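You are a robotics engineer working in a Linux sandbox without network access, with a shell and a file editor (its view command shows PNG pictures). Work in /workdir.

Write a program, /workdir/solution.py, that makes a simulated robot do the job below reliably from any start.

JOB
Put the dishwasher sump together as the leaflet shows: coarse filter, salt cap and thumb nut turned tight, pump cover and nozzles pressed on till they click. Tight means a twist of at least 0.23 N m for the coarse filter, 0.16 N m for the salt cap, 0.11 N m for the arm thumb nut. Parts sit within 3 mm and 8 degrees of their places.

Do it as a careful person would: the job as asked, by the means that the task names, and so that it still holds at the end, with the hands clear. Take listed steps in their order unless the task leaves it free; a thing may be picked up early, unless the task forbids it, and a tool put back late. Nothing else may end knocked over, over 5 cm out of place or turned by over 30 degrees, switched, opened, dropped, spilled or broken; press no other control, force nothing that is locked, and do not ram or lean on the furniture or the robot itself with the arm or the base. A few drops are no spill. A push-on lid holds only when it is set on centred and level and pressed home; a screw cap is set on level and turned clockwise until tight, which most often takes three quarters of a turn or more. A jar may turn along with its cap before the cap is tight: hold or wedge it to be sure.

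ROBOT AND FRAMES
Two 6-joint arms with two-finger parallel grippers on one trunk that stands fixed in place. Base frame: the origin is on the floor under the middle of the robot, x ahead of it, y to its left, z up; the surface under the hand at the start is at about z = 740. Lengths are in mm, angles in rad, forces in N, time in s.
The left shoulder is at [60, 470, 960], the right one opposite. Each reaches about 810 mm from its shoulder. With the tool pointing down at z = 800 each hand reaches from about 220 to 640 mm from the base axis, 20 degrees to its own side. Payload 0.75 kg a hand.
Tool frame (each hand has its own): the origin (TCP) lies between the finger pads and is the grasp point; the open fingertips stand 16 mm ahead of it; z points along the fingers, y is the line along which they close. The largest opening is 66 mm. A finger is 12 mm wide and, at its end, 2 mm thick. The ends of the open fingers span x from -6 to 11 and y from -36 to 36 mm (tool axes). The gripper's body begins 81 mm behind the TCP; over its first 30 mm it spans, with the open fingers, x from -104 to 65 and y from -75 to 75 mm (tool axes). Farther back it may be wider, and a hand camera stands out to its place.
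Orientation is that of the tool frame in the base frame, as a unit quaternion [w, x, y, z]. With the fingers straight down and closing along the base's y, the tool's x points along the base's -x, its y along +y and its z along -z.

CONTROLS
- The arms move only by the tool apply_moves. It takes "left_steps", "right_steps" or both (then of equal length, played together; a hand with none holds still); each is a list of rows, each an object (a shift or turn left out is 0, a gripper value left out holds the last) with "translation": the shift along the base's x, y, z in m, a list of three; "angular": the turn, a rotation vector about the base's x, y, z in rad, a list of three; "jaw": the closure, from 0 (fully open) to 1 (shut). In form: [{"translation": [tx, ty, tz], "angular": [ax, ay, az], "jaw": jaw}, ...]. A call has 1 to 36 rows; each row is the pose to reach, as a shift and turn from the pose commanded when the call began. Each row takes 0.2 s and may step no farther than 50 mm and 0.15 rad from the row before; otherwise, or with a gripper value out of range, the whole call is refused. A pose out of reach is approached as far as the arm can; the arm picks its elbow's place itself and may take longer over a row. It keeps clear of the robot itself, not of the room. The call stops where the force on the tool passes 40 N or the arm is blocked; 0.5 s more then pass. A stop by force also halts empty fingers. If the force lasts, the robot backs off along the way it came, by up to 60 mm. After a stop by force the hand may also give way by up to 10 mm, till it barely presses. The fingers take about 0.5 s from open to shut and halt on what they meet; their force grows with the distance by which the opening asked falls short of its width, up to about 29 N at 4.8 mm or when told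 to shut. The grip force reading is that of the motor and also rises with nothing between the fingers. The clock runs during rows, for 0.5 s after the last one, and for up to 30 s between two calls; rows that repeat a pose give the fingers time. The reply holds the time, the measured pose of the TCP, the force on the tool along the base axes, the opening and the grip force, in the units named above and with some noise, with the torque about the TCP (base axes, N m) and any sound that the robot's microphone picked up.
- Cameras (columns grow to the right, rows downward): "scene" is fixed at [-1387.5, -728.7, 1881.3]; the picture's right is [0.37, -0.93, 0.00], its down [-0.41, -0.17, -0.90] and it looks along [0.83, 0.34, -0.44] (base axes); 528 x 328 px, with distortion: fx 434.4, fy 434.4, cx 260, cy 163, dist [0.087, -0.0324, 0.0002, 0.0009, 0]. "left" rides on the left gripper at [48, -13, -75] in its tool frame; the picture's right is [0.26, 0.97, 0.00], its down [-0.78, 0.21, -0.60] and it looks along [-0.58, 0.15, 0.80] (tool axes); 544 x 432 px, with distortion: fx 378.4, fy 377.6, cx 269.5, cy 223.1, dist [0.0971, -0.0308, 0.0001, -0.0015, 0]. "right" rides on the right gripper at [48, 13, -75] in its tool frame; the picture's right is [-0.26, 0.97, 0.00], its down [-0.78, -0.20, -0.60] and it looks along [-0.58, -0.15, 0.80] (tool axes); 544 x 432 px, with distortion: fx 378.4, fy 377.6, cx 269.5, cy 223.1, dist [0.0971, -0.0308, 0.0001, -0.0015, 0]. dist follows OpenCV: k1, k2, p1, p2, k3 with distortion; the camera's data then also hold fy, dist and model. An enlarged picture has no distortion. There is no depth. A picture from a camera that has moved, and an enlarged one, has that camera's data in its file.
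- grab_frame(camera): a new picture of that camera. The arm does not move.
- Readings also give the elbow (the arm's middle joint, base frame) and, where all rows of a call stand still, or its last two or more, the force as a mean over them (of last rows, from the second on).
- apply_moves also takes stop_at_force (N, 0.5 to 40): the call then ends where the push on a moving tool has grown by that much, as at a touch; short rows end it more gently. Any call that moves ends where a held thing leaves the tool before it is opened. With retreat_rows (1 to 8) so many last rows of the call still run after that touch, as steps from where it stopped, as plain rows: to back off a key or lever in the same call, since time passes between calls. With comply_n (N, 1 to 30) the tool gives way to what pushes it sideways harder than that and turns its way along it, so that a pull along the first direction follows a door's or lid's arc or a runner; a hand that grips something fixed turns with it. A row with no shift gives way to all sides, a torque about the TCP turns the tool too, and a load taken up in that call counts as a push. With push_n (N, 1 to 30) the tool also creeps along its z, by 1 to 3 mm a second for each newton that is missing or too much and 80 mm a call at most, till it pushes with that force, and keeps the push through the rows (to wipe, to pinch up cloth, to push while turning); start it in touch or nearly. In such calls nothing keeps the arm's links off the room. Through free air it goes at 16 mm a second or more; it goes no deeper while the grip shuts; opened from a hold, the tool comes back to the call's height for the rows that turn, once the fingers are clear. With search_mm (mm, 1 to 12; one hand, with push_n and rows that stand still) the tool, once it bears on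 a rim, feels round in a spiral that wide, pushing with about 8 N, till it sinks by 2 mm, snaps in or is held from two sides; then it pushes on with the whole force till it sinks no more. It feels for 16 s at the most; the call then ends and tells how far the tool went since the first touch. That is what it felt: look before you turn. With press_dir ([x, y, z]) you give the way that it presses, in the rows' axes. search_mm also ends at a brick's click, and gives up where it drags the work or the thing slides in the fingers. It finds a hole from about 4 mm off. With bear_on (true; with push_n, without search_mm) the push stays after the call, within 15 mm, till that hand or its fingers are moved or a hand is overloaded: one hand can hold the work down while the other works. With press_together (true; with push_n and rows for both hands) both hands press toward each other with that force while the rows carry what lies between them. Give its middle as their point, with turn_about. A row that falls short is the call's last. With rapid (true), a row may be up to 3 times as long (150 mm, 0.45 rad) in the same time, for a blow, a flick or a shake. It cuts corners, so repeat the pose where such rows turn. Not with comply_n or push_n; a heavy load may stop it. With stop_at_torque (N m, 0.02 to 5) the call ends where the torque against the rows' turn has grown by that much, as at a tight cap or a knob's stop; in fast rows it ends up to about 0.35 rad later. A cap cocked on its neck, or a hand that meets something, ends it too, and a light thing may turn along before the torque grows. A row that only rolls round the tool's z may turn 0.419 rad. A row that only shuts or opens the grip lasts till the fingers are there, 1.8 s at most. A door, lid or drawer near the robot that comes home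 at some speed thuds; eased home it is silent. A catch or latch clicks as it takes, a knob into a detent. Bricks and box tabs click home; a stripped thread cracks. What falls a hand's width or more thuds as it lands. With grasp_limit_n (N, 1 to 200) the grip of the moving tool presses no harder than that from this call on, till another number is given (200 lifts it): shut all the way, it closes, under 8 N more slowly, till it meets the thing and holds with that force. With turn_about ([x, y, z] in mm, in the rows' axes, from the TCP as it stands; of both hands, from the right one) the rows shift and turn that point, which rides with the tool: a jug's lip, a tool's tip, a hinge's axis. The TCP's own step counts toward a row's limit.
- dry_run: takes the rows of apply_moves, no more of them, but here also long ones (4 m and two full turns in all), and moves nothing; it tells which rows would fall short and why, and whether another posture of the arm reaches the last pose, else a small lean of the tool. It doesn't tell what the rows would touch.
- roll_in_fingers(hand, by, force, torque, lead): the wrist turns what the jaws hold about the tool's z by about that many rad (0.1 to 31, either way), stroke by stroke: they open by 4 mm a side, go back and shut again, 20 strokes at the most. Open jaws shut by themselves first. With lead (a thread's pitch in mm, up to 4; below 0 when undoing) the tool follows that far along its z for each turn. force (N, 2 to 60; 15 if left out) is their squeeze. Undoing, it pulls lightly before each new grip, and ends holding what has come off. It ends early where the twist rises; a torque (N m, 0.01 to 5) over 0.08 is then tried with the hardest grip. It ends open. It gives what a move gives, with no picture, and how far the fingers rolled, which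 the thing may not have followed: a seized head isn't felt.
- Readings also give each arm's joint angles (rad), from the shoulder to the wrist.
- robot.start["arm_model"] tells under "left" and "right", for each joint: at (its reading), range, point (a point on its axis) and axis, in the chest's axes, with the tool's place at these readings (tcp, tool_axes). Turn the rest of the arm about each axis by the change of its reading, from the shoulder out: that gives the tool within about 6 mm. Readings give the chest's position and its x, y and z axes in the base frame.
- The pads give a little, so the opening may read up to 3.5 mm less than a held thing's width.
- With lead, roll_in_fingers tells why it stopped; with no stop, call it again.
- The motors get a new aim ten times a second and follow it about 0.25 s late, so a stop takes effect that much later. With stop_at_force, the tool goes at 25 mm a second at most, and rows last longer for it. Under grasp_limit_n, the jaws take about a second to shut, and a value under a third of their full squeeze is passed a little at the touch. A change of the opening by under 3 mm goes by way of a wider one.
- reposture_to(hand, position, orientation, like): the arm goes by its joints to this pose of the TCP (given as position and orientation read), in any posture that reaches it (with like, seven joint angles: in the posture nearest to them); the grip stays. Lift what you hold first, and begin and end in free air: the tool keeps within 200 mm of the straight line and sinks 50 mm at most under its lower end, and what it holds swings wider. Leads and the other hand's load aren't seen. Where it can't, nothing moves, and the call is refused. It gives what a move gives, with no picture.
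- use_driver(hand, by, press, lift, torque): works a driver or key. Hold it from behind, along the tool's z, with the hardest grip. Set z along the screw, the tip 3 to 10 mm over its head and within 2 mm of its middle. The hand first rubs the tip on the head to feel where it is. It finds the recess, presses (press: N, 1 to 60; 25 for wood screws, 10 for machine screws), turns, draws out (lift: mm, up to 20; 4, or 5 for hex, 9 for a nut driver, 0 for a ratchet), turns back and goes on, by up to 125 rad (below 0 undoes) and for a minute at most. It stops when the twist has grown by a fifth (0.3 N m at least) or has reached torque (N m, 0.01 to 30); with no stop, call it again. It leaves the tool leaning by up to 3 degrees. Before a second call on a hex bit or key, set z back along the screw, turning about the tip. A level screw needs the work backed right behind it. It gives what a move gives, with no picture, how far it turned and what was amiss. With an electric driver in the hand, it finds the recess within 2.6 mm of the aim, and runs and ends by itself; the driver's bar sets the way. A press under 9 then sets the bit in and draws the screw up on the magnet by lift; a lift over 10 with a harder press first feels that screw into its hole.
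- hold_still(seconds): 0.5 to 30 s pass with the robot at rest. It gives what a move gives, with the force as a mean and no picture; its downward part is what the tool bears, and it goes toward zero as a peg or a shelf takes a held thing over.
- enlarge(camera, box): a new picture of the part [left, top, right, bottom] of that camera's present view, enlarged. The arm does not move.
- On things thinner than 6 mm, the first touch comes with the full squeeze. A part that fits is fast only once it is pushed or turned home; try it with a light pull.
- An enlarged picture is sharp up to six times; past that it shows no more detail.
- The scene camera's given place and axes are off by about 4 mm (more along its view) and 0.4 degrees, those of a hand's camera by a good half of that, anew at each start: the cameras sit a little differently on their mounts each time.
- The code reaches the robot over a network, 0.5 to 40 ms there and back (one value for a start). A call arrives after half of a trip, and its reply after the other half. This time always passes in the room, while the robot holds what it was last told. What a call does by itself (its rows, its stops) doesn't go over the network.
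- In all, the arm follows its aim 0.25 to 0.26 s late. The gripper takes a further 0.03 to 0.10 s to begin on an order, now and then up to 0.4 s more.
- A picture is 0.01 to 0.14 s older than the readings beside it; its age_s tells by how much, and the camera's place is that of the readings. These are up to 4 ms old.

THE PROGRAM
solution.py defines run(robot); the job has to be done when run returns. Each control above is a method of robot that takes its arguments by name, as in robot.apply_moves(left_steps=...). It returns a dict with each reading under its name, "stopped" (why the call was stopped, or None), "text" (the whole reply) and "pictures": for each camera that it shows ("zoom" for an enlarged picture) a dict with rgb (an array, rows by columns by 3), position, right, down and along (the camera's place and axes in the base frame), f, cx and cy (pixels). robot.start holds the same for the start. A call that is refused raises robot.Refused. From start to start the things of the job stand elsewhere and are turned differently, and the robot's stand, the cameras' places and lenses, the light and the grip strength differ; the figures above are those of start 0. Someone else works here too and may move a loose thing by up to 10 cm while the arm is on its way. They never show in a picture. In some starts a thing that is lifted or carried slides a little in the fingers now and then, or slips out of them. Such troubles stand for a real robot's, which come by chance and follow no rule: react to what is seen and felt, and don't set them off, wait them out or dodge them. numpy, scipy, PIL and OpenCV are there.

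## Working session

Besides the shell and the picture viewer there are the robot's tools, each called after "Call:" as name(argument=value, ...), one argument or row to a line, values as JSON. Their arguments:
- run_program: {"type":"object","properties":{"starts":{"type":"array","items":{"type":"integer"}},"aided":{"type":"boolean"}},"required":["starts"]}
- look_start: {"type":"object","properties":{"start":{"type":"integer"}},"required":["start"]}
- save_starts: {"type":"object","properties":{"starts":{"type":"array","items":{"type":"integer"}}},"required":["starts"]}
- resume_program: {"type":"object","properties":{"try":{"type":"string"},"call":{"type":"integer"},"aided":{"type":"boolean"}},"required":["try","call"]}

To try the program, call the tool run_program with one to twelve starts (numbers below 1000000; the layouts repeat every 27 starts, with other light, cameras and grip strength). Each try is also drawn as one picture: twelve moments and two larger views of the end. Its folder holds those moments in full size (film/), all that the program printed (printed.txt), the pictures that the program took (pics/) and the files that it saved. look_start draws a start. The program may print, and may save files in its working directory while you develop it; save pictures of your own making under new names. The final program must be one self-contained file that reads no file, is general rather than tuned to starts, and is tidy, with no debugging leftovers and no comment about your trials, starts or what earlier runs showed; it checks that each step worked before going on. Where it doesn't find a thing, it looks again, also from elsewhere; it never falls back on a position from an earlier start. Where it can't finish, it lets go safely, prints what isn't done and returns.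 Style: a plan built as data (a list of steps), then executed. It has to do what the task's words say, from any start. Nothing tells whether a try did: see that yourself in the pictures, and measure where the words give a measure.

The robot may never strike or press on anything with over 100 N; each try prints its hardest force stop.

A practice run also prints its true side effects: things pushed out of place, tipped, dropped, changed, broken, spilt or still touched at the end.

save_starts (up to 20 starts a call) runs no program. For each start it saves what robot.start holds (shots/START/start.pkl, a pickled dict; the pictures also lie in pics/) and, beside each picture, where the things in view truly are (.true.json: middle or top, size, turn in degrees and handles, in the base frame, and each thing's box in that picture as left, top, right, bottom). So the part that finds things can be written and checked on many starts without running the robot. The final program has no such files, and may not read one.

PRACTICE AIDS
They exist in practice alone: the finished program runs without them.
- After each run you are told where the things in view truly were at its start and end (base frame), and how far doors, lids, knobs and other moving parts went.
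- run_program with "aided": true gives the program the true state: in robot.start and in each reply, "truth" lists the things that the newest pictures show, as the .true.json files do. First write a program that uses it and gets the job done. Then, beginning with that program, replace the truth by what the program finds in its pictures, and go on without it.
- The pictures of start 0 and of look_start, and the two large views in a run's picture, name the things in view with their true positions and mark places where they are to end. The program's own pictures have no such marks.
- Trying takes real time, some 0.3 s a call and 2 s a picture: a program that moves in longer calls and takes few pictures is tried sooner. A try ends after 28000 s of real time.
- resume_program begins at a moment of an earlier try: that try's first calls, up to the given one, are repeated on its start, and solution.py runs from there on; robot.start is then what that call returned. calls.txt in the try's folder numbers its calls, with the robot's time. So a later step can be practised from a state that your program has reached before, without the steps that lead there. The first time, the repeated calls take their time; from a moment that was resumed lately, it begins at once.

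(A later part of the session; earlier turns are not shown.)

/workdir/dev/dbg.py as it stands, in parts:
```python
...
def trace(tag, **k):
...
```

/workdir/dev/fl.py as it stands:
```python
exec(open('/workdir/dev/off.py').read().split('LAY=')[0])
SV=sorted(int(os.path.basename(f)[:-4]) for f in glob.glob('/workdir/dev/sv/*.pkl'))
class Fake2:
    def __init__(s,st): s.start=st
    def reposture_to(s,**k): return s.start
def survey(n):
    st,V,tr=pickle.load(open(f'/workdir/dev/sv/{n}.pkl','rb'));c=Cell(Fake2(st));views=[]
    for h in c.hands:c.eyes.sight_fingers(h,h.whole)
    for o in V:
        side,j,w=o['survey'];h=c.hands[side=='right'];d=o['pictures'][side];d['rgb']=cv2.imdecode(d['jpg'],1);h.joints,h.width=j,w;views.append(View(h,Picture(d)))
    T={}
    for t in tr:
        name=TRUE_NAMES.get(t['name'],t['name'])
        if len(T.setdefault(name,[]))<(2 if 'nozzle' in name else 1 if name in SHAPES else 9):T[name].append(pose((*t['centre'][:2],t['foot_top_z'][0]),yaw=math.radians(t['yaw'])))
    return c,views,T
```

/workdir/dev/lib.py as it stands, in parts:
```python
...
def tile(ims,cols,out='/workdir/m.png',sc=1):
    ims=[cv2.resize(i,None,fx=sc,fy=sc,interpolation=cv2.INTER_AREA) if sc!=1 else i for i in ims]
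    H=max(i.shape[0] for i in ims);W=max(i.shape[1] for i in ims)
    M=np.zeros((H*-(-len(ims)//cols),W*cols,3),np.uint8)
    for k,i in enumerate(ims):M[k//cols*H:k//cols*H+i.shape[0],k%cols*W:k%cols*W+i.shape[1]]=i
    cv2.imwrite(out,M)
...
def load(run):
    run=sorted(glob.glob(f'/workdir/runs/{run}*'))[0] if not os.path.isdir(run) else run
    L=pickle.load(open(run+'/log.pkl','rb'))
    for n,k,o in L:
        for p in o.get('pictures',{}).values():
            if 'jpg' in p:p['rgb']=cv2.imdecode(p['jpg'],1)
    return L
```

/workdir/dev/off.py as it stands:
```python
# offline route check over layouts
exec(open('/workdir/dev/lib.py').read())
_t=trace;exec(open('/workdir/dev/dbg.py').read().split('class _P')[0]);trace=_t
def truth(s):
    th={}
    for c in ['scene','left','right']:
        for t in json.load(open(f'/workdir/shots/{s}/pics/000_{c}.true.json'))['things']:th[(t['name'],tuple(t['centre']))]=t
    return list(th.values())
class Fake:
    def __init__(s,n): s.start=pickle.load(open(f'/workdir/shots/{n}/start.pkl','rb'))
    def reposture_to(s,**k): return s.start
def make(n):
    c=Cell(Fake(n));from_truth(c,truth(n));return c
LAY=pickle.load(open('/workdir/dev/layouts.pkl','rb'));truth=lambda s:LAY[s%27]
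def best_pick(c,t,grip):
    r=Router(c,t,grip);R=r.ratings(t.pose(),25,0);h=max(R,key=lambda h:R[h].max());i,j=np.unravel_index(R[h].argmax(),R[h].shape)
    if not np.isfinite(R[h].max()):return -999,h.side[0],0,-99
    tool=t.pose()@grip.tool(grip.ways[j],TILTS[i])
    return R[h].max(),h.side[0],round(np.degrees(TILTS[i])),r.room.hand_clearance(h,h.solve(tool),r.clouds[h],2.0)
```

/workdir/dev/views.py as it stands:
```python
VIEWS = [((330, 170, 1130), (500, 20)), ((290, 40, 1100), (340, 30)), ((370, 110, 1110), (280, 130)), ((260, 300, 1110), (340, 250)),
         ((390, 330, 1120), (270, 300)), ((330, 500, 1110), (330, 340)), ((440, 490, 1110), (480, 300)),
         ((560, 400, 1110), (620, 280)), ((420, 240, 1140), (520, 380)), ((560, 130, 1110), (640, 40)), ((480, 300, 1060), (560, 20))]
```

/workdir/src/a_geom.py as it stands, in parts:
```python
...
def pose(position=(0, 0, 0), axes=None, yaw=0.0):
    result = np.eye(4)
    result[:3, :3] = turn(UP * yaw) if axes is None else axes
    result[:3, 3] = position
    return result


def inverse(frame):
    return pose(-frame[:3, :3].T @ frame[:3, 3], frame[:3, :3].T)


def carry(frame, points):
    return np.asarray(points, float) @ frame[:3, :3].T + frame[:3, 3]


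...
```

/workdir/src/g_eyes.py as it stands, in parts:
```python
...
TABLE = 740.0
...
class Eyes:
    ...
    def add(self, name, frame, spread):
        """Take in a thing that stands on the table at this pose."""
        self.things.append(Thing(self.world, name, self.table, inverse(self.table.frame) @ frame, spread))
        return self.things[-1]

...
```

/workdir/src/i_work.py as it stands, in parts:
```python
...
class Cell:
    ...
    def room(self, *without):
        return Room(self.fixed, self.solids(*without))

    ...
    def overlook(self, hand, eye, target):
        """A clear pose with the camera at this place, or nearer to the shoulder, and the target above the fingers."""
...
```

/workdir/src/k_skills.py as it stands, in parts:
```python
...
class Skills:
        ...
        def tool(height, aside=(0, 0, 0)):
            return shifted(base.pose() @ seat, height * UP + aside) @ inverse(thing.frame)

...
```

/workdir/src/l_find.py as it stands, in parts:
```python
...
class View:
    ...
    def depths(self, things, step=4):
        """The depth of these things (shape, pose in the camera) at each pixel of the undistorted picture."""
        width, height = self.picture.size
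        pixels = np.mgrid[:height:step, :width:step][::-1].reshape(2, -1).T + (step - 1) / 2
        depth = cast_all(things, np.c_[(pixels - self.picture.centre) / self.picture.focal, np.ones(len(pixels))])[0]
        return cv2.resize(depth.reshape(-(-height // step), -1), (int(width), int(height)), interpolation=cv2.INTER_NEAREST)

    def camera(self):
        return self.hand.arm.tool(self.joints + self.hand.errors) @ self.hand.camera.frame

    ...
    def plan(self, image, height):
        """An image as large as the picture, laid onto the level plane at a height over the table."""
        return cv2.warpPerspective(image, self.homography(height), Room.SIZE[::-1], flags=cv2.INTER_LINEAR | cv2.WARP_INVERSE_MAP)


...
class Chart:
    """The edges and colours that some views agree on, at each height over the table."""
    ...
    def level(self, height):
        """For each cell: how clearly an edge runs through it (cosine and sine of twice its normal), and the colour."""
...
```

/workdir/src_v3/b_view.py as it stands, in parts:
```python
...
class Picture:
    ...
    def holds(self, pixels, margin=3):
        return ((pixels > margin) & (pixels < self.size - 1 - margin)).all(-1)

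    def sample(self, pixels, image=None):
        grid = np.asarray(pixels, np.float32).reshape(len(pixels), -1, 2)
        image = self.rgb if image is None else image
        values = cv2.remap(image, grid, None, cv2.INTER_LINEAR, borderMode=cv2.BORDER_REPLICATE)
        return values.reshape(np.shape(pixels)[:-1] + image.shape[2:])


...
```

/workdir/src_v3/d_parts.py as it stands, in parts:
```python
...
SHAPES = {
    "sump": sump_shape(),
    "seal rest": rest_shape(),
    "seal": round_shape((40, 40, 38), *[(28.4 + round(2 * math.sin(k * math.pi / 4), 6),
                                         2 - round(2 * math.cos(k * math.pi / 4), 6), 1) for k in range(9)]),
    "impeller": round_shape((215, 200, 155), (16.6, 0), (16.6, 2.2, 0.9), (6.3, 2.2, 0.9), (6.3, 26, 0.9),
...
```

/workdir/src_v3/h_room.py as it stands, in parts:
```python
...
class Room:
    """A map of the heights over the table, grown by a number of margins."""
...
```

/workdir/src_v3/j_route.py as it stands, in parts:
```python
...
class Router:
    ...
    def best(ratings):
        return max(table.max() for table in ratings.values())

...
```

View /workdir/m.png

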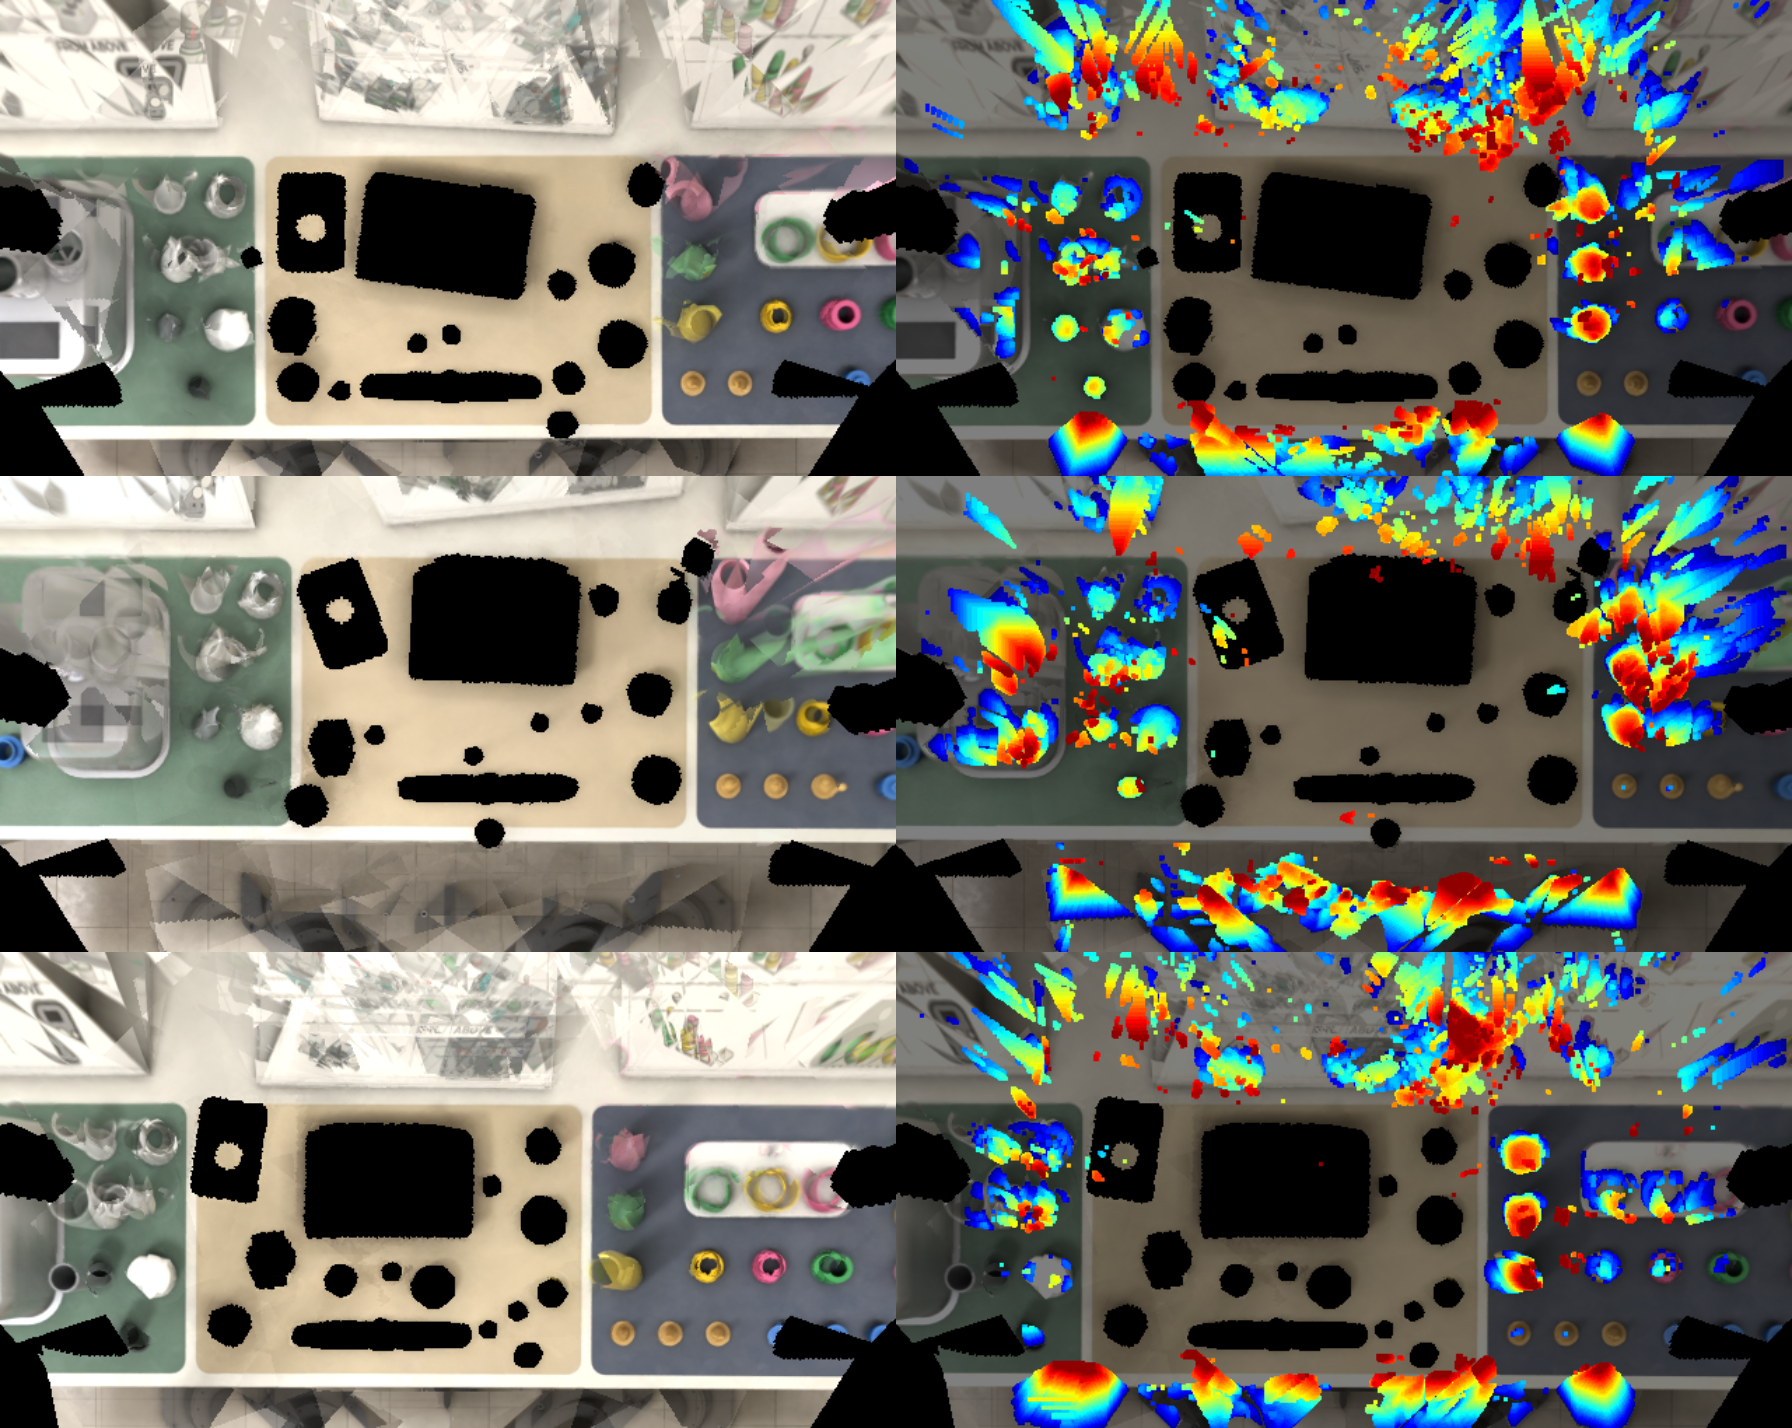

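```bash
cd /workdir && cat > /tmp/h3.py <<'E'
exec(open('/workdir/dev/fl.py').read())
ims=[]
for n in map(int,sys.argv[1:]):
    c,views,T,G,W=pickle.load(open(f'/tmp/g{n}.pkl','rb'));t0=time.time();del G,W
    for v in views:
        seen=inverse(v.camera());known=np.isfinite(v.depths([(t.shape,seen@t.pose()) for t in c.eyes.things]))
        v.clear=v.clear*(1-cv2.dilate(known.astype(np.float32),np.ones((9,9))))
    ch=Chart(views,0.8);Z=np.arange(0,135,3);Rs=np.arange(8,33,2);best=[];arg=[]
    for z in Z:
        e=ch.level(z)[0];cnt=sum(v.plan(v.clear,z) for v in views);e=e*((cnt+.5)/(cnt+1.2))[...,None]
        S=[]
        for r in Rs:
            a=np.linspace(0,2*np.pi,120,endpoint=False);k=np.zeros((35,35,2),np.float32);np.add.at(k,(np.round(r*np.cos(a)/2).astype(int)+17,np.round(r*np.sin(a)/2).astype(int)+17),np.c_[np.cos(2*a),np.sin(2*a)]/120)
            S.append(cv2.matchTemplate(cv2.copyMakeBorder(e.astype(np.float32),17,17,17,17,cv2.BORDER_CONSTANT),k,cv2.TM_CCORR))
        S=np.array(S);best.append(S.max(0));arg.append(S.argmax(0))
        if z==12:im=np.clip(ch.level(z)[1],0,255).astype(np.uint8)[:,:,::-1]
        del ch.levels[z]
    B=np.array(best);from scipy.ndimage import maximum_filter
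    pk=np.argwhere((B==maximum_filter(B,(7,9,9)))&(B>.42));im=cv2.resize(np.ascontiguousarray(im[::-1,::-1]),None,fx=1.4,fy=1.4)
    for k,i,j in pk:
        p=(int((639-j)*1.4),int((419-i)*1.4));col=(0,0,255) if B[k,i,j]>.52 else (255,0,0)
        cv2.circle(im,p,int(Rs[arg[k][i,j]]*.7),col,1);cv2.putText(im,f'{Z[k]}',(p[0]+8,p[1]+20-int(Z[k]*.3)),0,.4,col,1)
    out=[]
    for name in T:
        if name not in SHAPES:
            for F in T[name]:
                m=[(Z[k],Rs[arg[k][i,j]],int(100*B[k,i,j])) for k,i,j in pk if math.dist(Room.CORNER+2*np.array([i,j]),F[:2,3])<(35 if 'body' in name else 16)]
                out.append(name[:7]+':'+('%d,%d,%d'%max(m) if m else '-'))
    print(n,round(time.time()-t0),*out);ims.append(im[60:540])
tile(ims,2)
E
python3 /tmp/h3.py 31 20 9 10
```

```text
31 22 yellow :108,14,73 green b:108,14,69 outlet :75,14,65 dip tub:66,14,75 pink ba:111,14,68 sump le:- trap cu:42,26,72 upturne:105,18,51 trap bo:72,24,72 flanged:63,14,66 union n:21,20,80
20 24 outlet :75,14,73 bottle :3,18,71 bottle :0,18,64 yellow :111,14,66 green b:114,14,63 upturne:105,18,55 trap bo:72,22,71 trap cu:42,28,73
9 26 yellow :111,14,62 bottle :3,18,64 bottle :6,18,60 green b:111,14,65 outlet :- trap cu:42,26,76 dip tub:66,14,66 vent in:- pink co:117,14,43 bottle :- green c:24,12,57 yellow :21,12,75 pink ba:111,14,74 bottle :- sump le:- trap bo:72,24,56 flanged:60,16,60 union n:21,18,76
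10 27 trap cu:42,26,68 outlet :75,14,70 yellow :108,14,62 green b:- upturne:105,20,68 pink ba:108,14,52 flanged:15,22,51 dip tub:66,14,71 bottle :- sump le:- trap bo:75,22,76 rubber :- fibre w:- flanged:63,16,79 trap le:- union n:21,20,85
```

View /workdir/m.png

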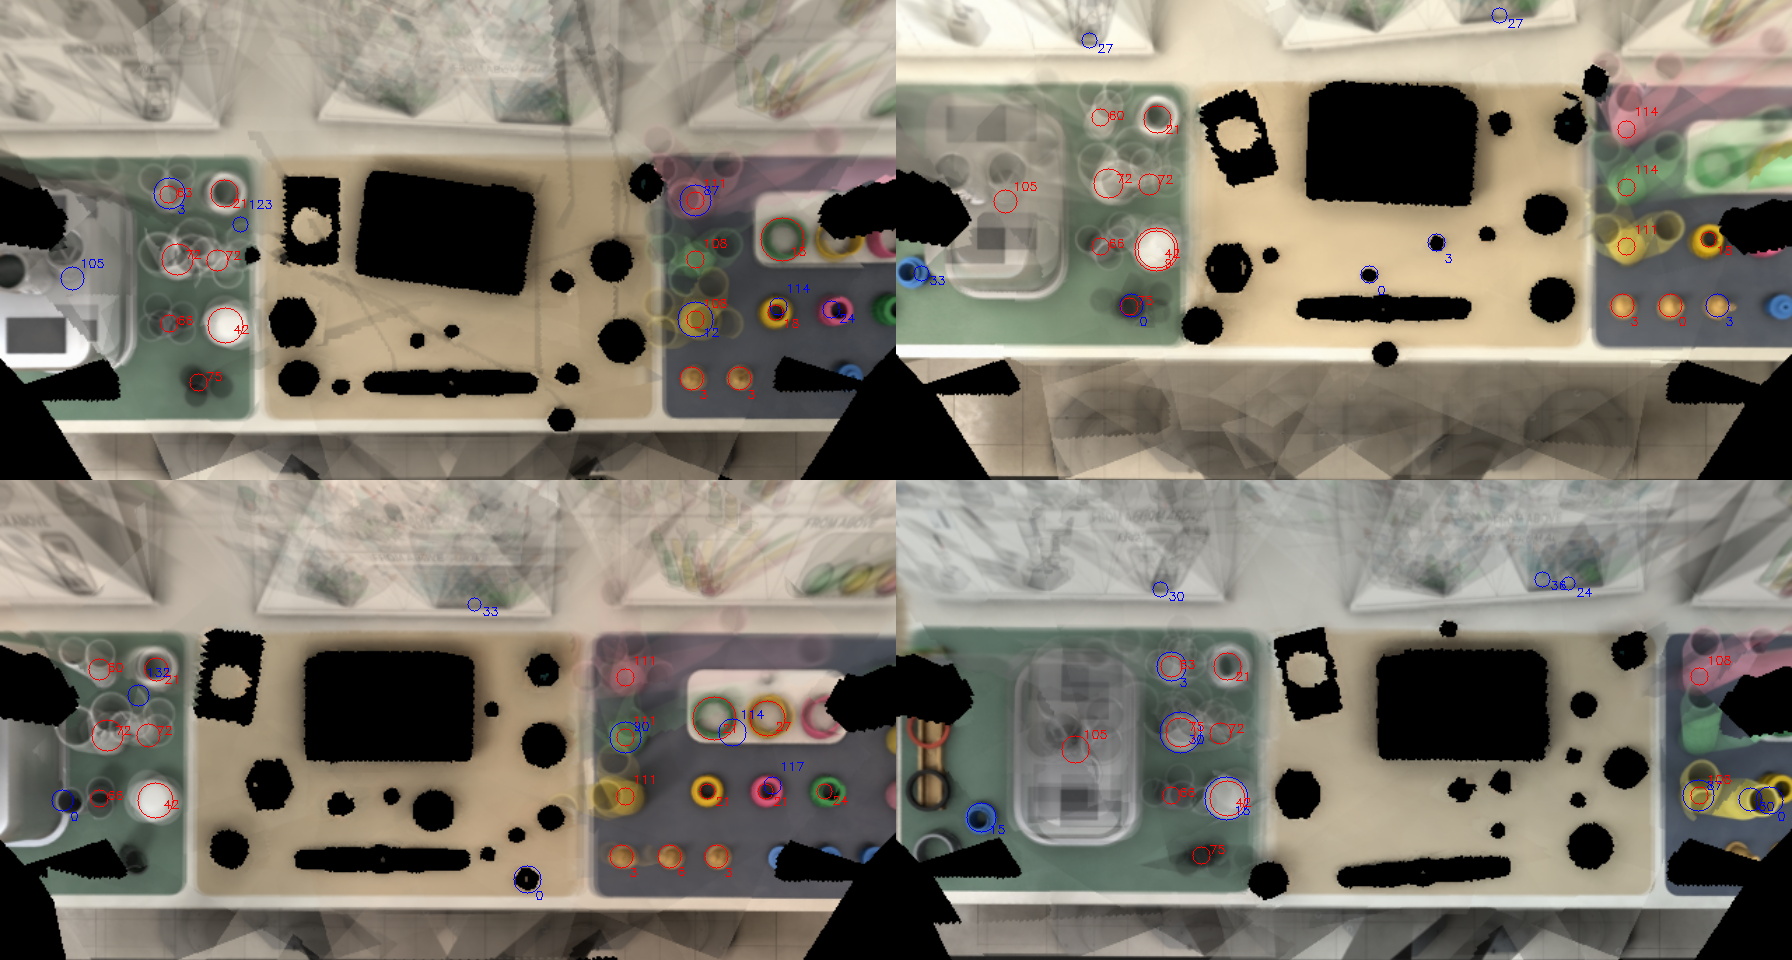

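```bash
cd /workdir && cat > /tmp/a.py <<'E'
import pickle,glob,math,re
for run in sorted(glob.glob('/workdir/runs/030*')+glob.glob('/workdir/runs/026*')):
    tr=open(run+'/trace.txt').read().split('\n');lost=[l for l in tr if 'is not where' in l and 'sump' not in l]
    if not lost: continue
    L=pickle.load(open(run+'/log.pkl','rb'))
    for l in lost:
        i0=int(l[1:l.index(']')]);name=l.split('the ')[1].split(' is')[0];seq=[]
        for i,(n,k,o) in enumerate(L[:i0+12]):
            P=sorted(tuple(map(int,t['centre'][:2])) for t in o.get('truth',[]) if t['name'].endswith(name))
            if P: seq.append((i,P))
        ch=[(a,b) for a,b in zip(seq,seq[1:]) if len(a[1])==len(b[1]) and a[1]!=b[1] and math.dist(a[1][0],b[1][0])+math.dist(a[1][-1],b[1][-1])>30]
        print(run[-10:],name,i0,ch[:2],[x[:34] for x in tr if ' route ' in x and int(x[1:x.index(']')])<=i0][-1:])
E
python3 /tmp/a.py
cat > /tmp/v.py <<'E'
exec(open('/workdir/dev/fl.py').read());exec(open('/workdir/dev/views.py').read())
c,views,T=survey(9);c.fixed[:]=TABLE+125;h=c.hands[0];room=c.room();c.room=lambda:room
v=views[11];X=np.mgrid[250:721:20,-480:481:20,750:860:50].reshape(3,-1).T.astype(float);mirror=np.arange(len(X)).reshape(24,49,3)[:,::-1].ravel()
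def cover(eye,t):
    try: tool=c.overlook(h,np.array(eye,float),np.array([*t,TABLE]))
    except Trouble: return None
    cam=tool@h.camera.frame
    if math.dist(cam[:3,3],eye)>5 and (eye,t) not in VIEWS:return None
    P=carry(inverse(cam),X);px=((P/P[:,2:])@v.matrix.T)[:,:2];ok=v.picture.holds(px)&(P[:,2]>0)&(np.linalg.norm(P,axis=1)<620);ok&=v.picture.sample(px[:,None],v.clear)[:,0]>.9
    return ok.astype(int)+ok[mirror]
base=sum(cover(*x) for x in VIEWS);C={}
for e in itertools.product(range(250,601,70),range(120,640,100),(1130,1200)):
    for t in itertools.product(range(280,701,105),range(120,520,95)):
        if math.dist(e[:2],t)<260 and min(math.dist(e,x[0]) for x in VIEWS)>55:
            k=cover(e,t)
            if k is not None:C[e,t]=k
f=lambda n:np.exp(-n/1.6).sum()
print(len(C),[(base<k).mean().round(3) for k in(2,3,4)])
for _ in range(4):
    b=min(C,key=lambda x:f(base+C[x]));base=base+C[b];C={x:k for x,k in C.items() if math.dist(x[0],b[0])>90};print(b,[(base<k).mean().round(3) for k in(2,3,4)])
E
python3 /tmp/v.py
```

```text
026_start1 thumb nut 507 [((505, [(284, -308)]), (506, [(372, -299)]))] ['[504] route thumb nut right merit ']
026_start3 flat screen 151 [((124, [(524, 290)]), (125, [(576, 120)]))] ['[142] route flat screen left merit']
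659 [np.float64(0.034), np.float64(0.116), np.float64(0.302)]
((320, 220, 1200), (385, 310)) [np.float64(0.007), np.float64(0.044), np.float64(0.141)]
((320, 520, 1200), (385, 310)) [np.float64(0.003), np.float64(0.011), np.float64(0.06)]
((320, 420, 1200), (385, 310)) [np.float64(0.002), np.float64(0.006), np.float64(0.024)]
((250, 320, 1200), (385, 405)) [np.float64(0.0), np.float64(0.002), np.float64(0.01)]Traceback (most recent call last):
  File "/tmp/a.py", line 7, in <module>
    i0=int(l[1:l.index(']')]);name=l.split('the ')[1].split(' is')[0];seq=[]
               ~~~~~~~^^^^^
ValueError: substring not found
```

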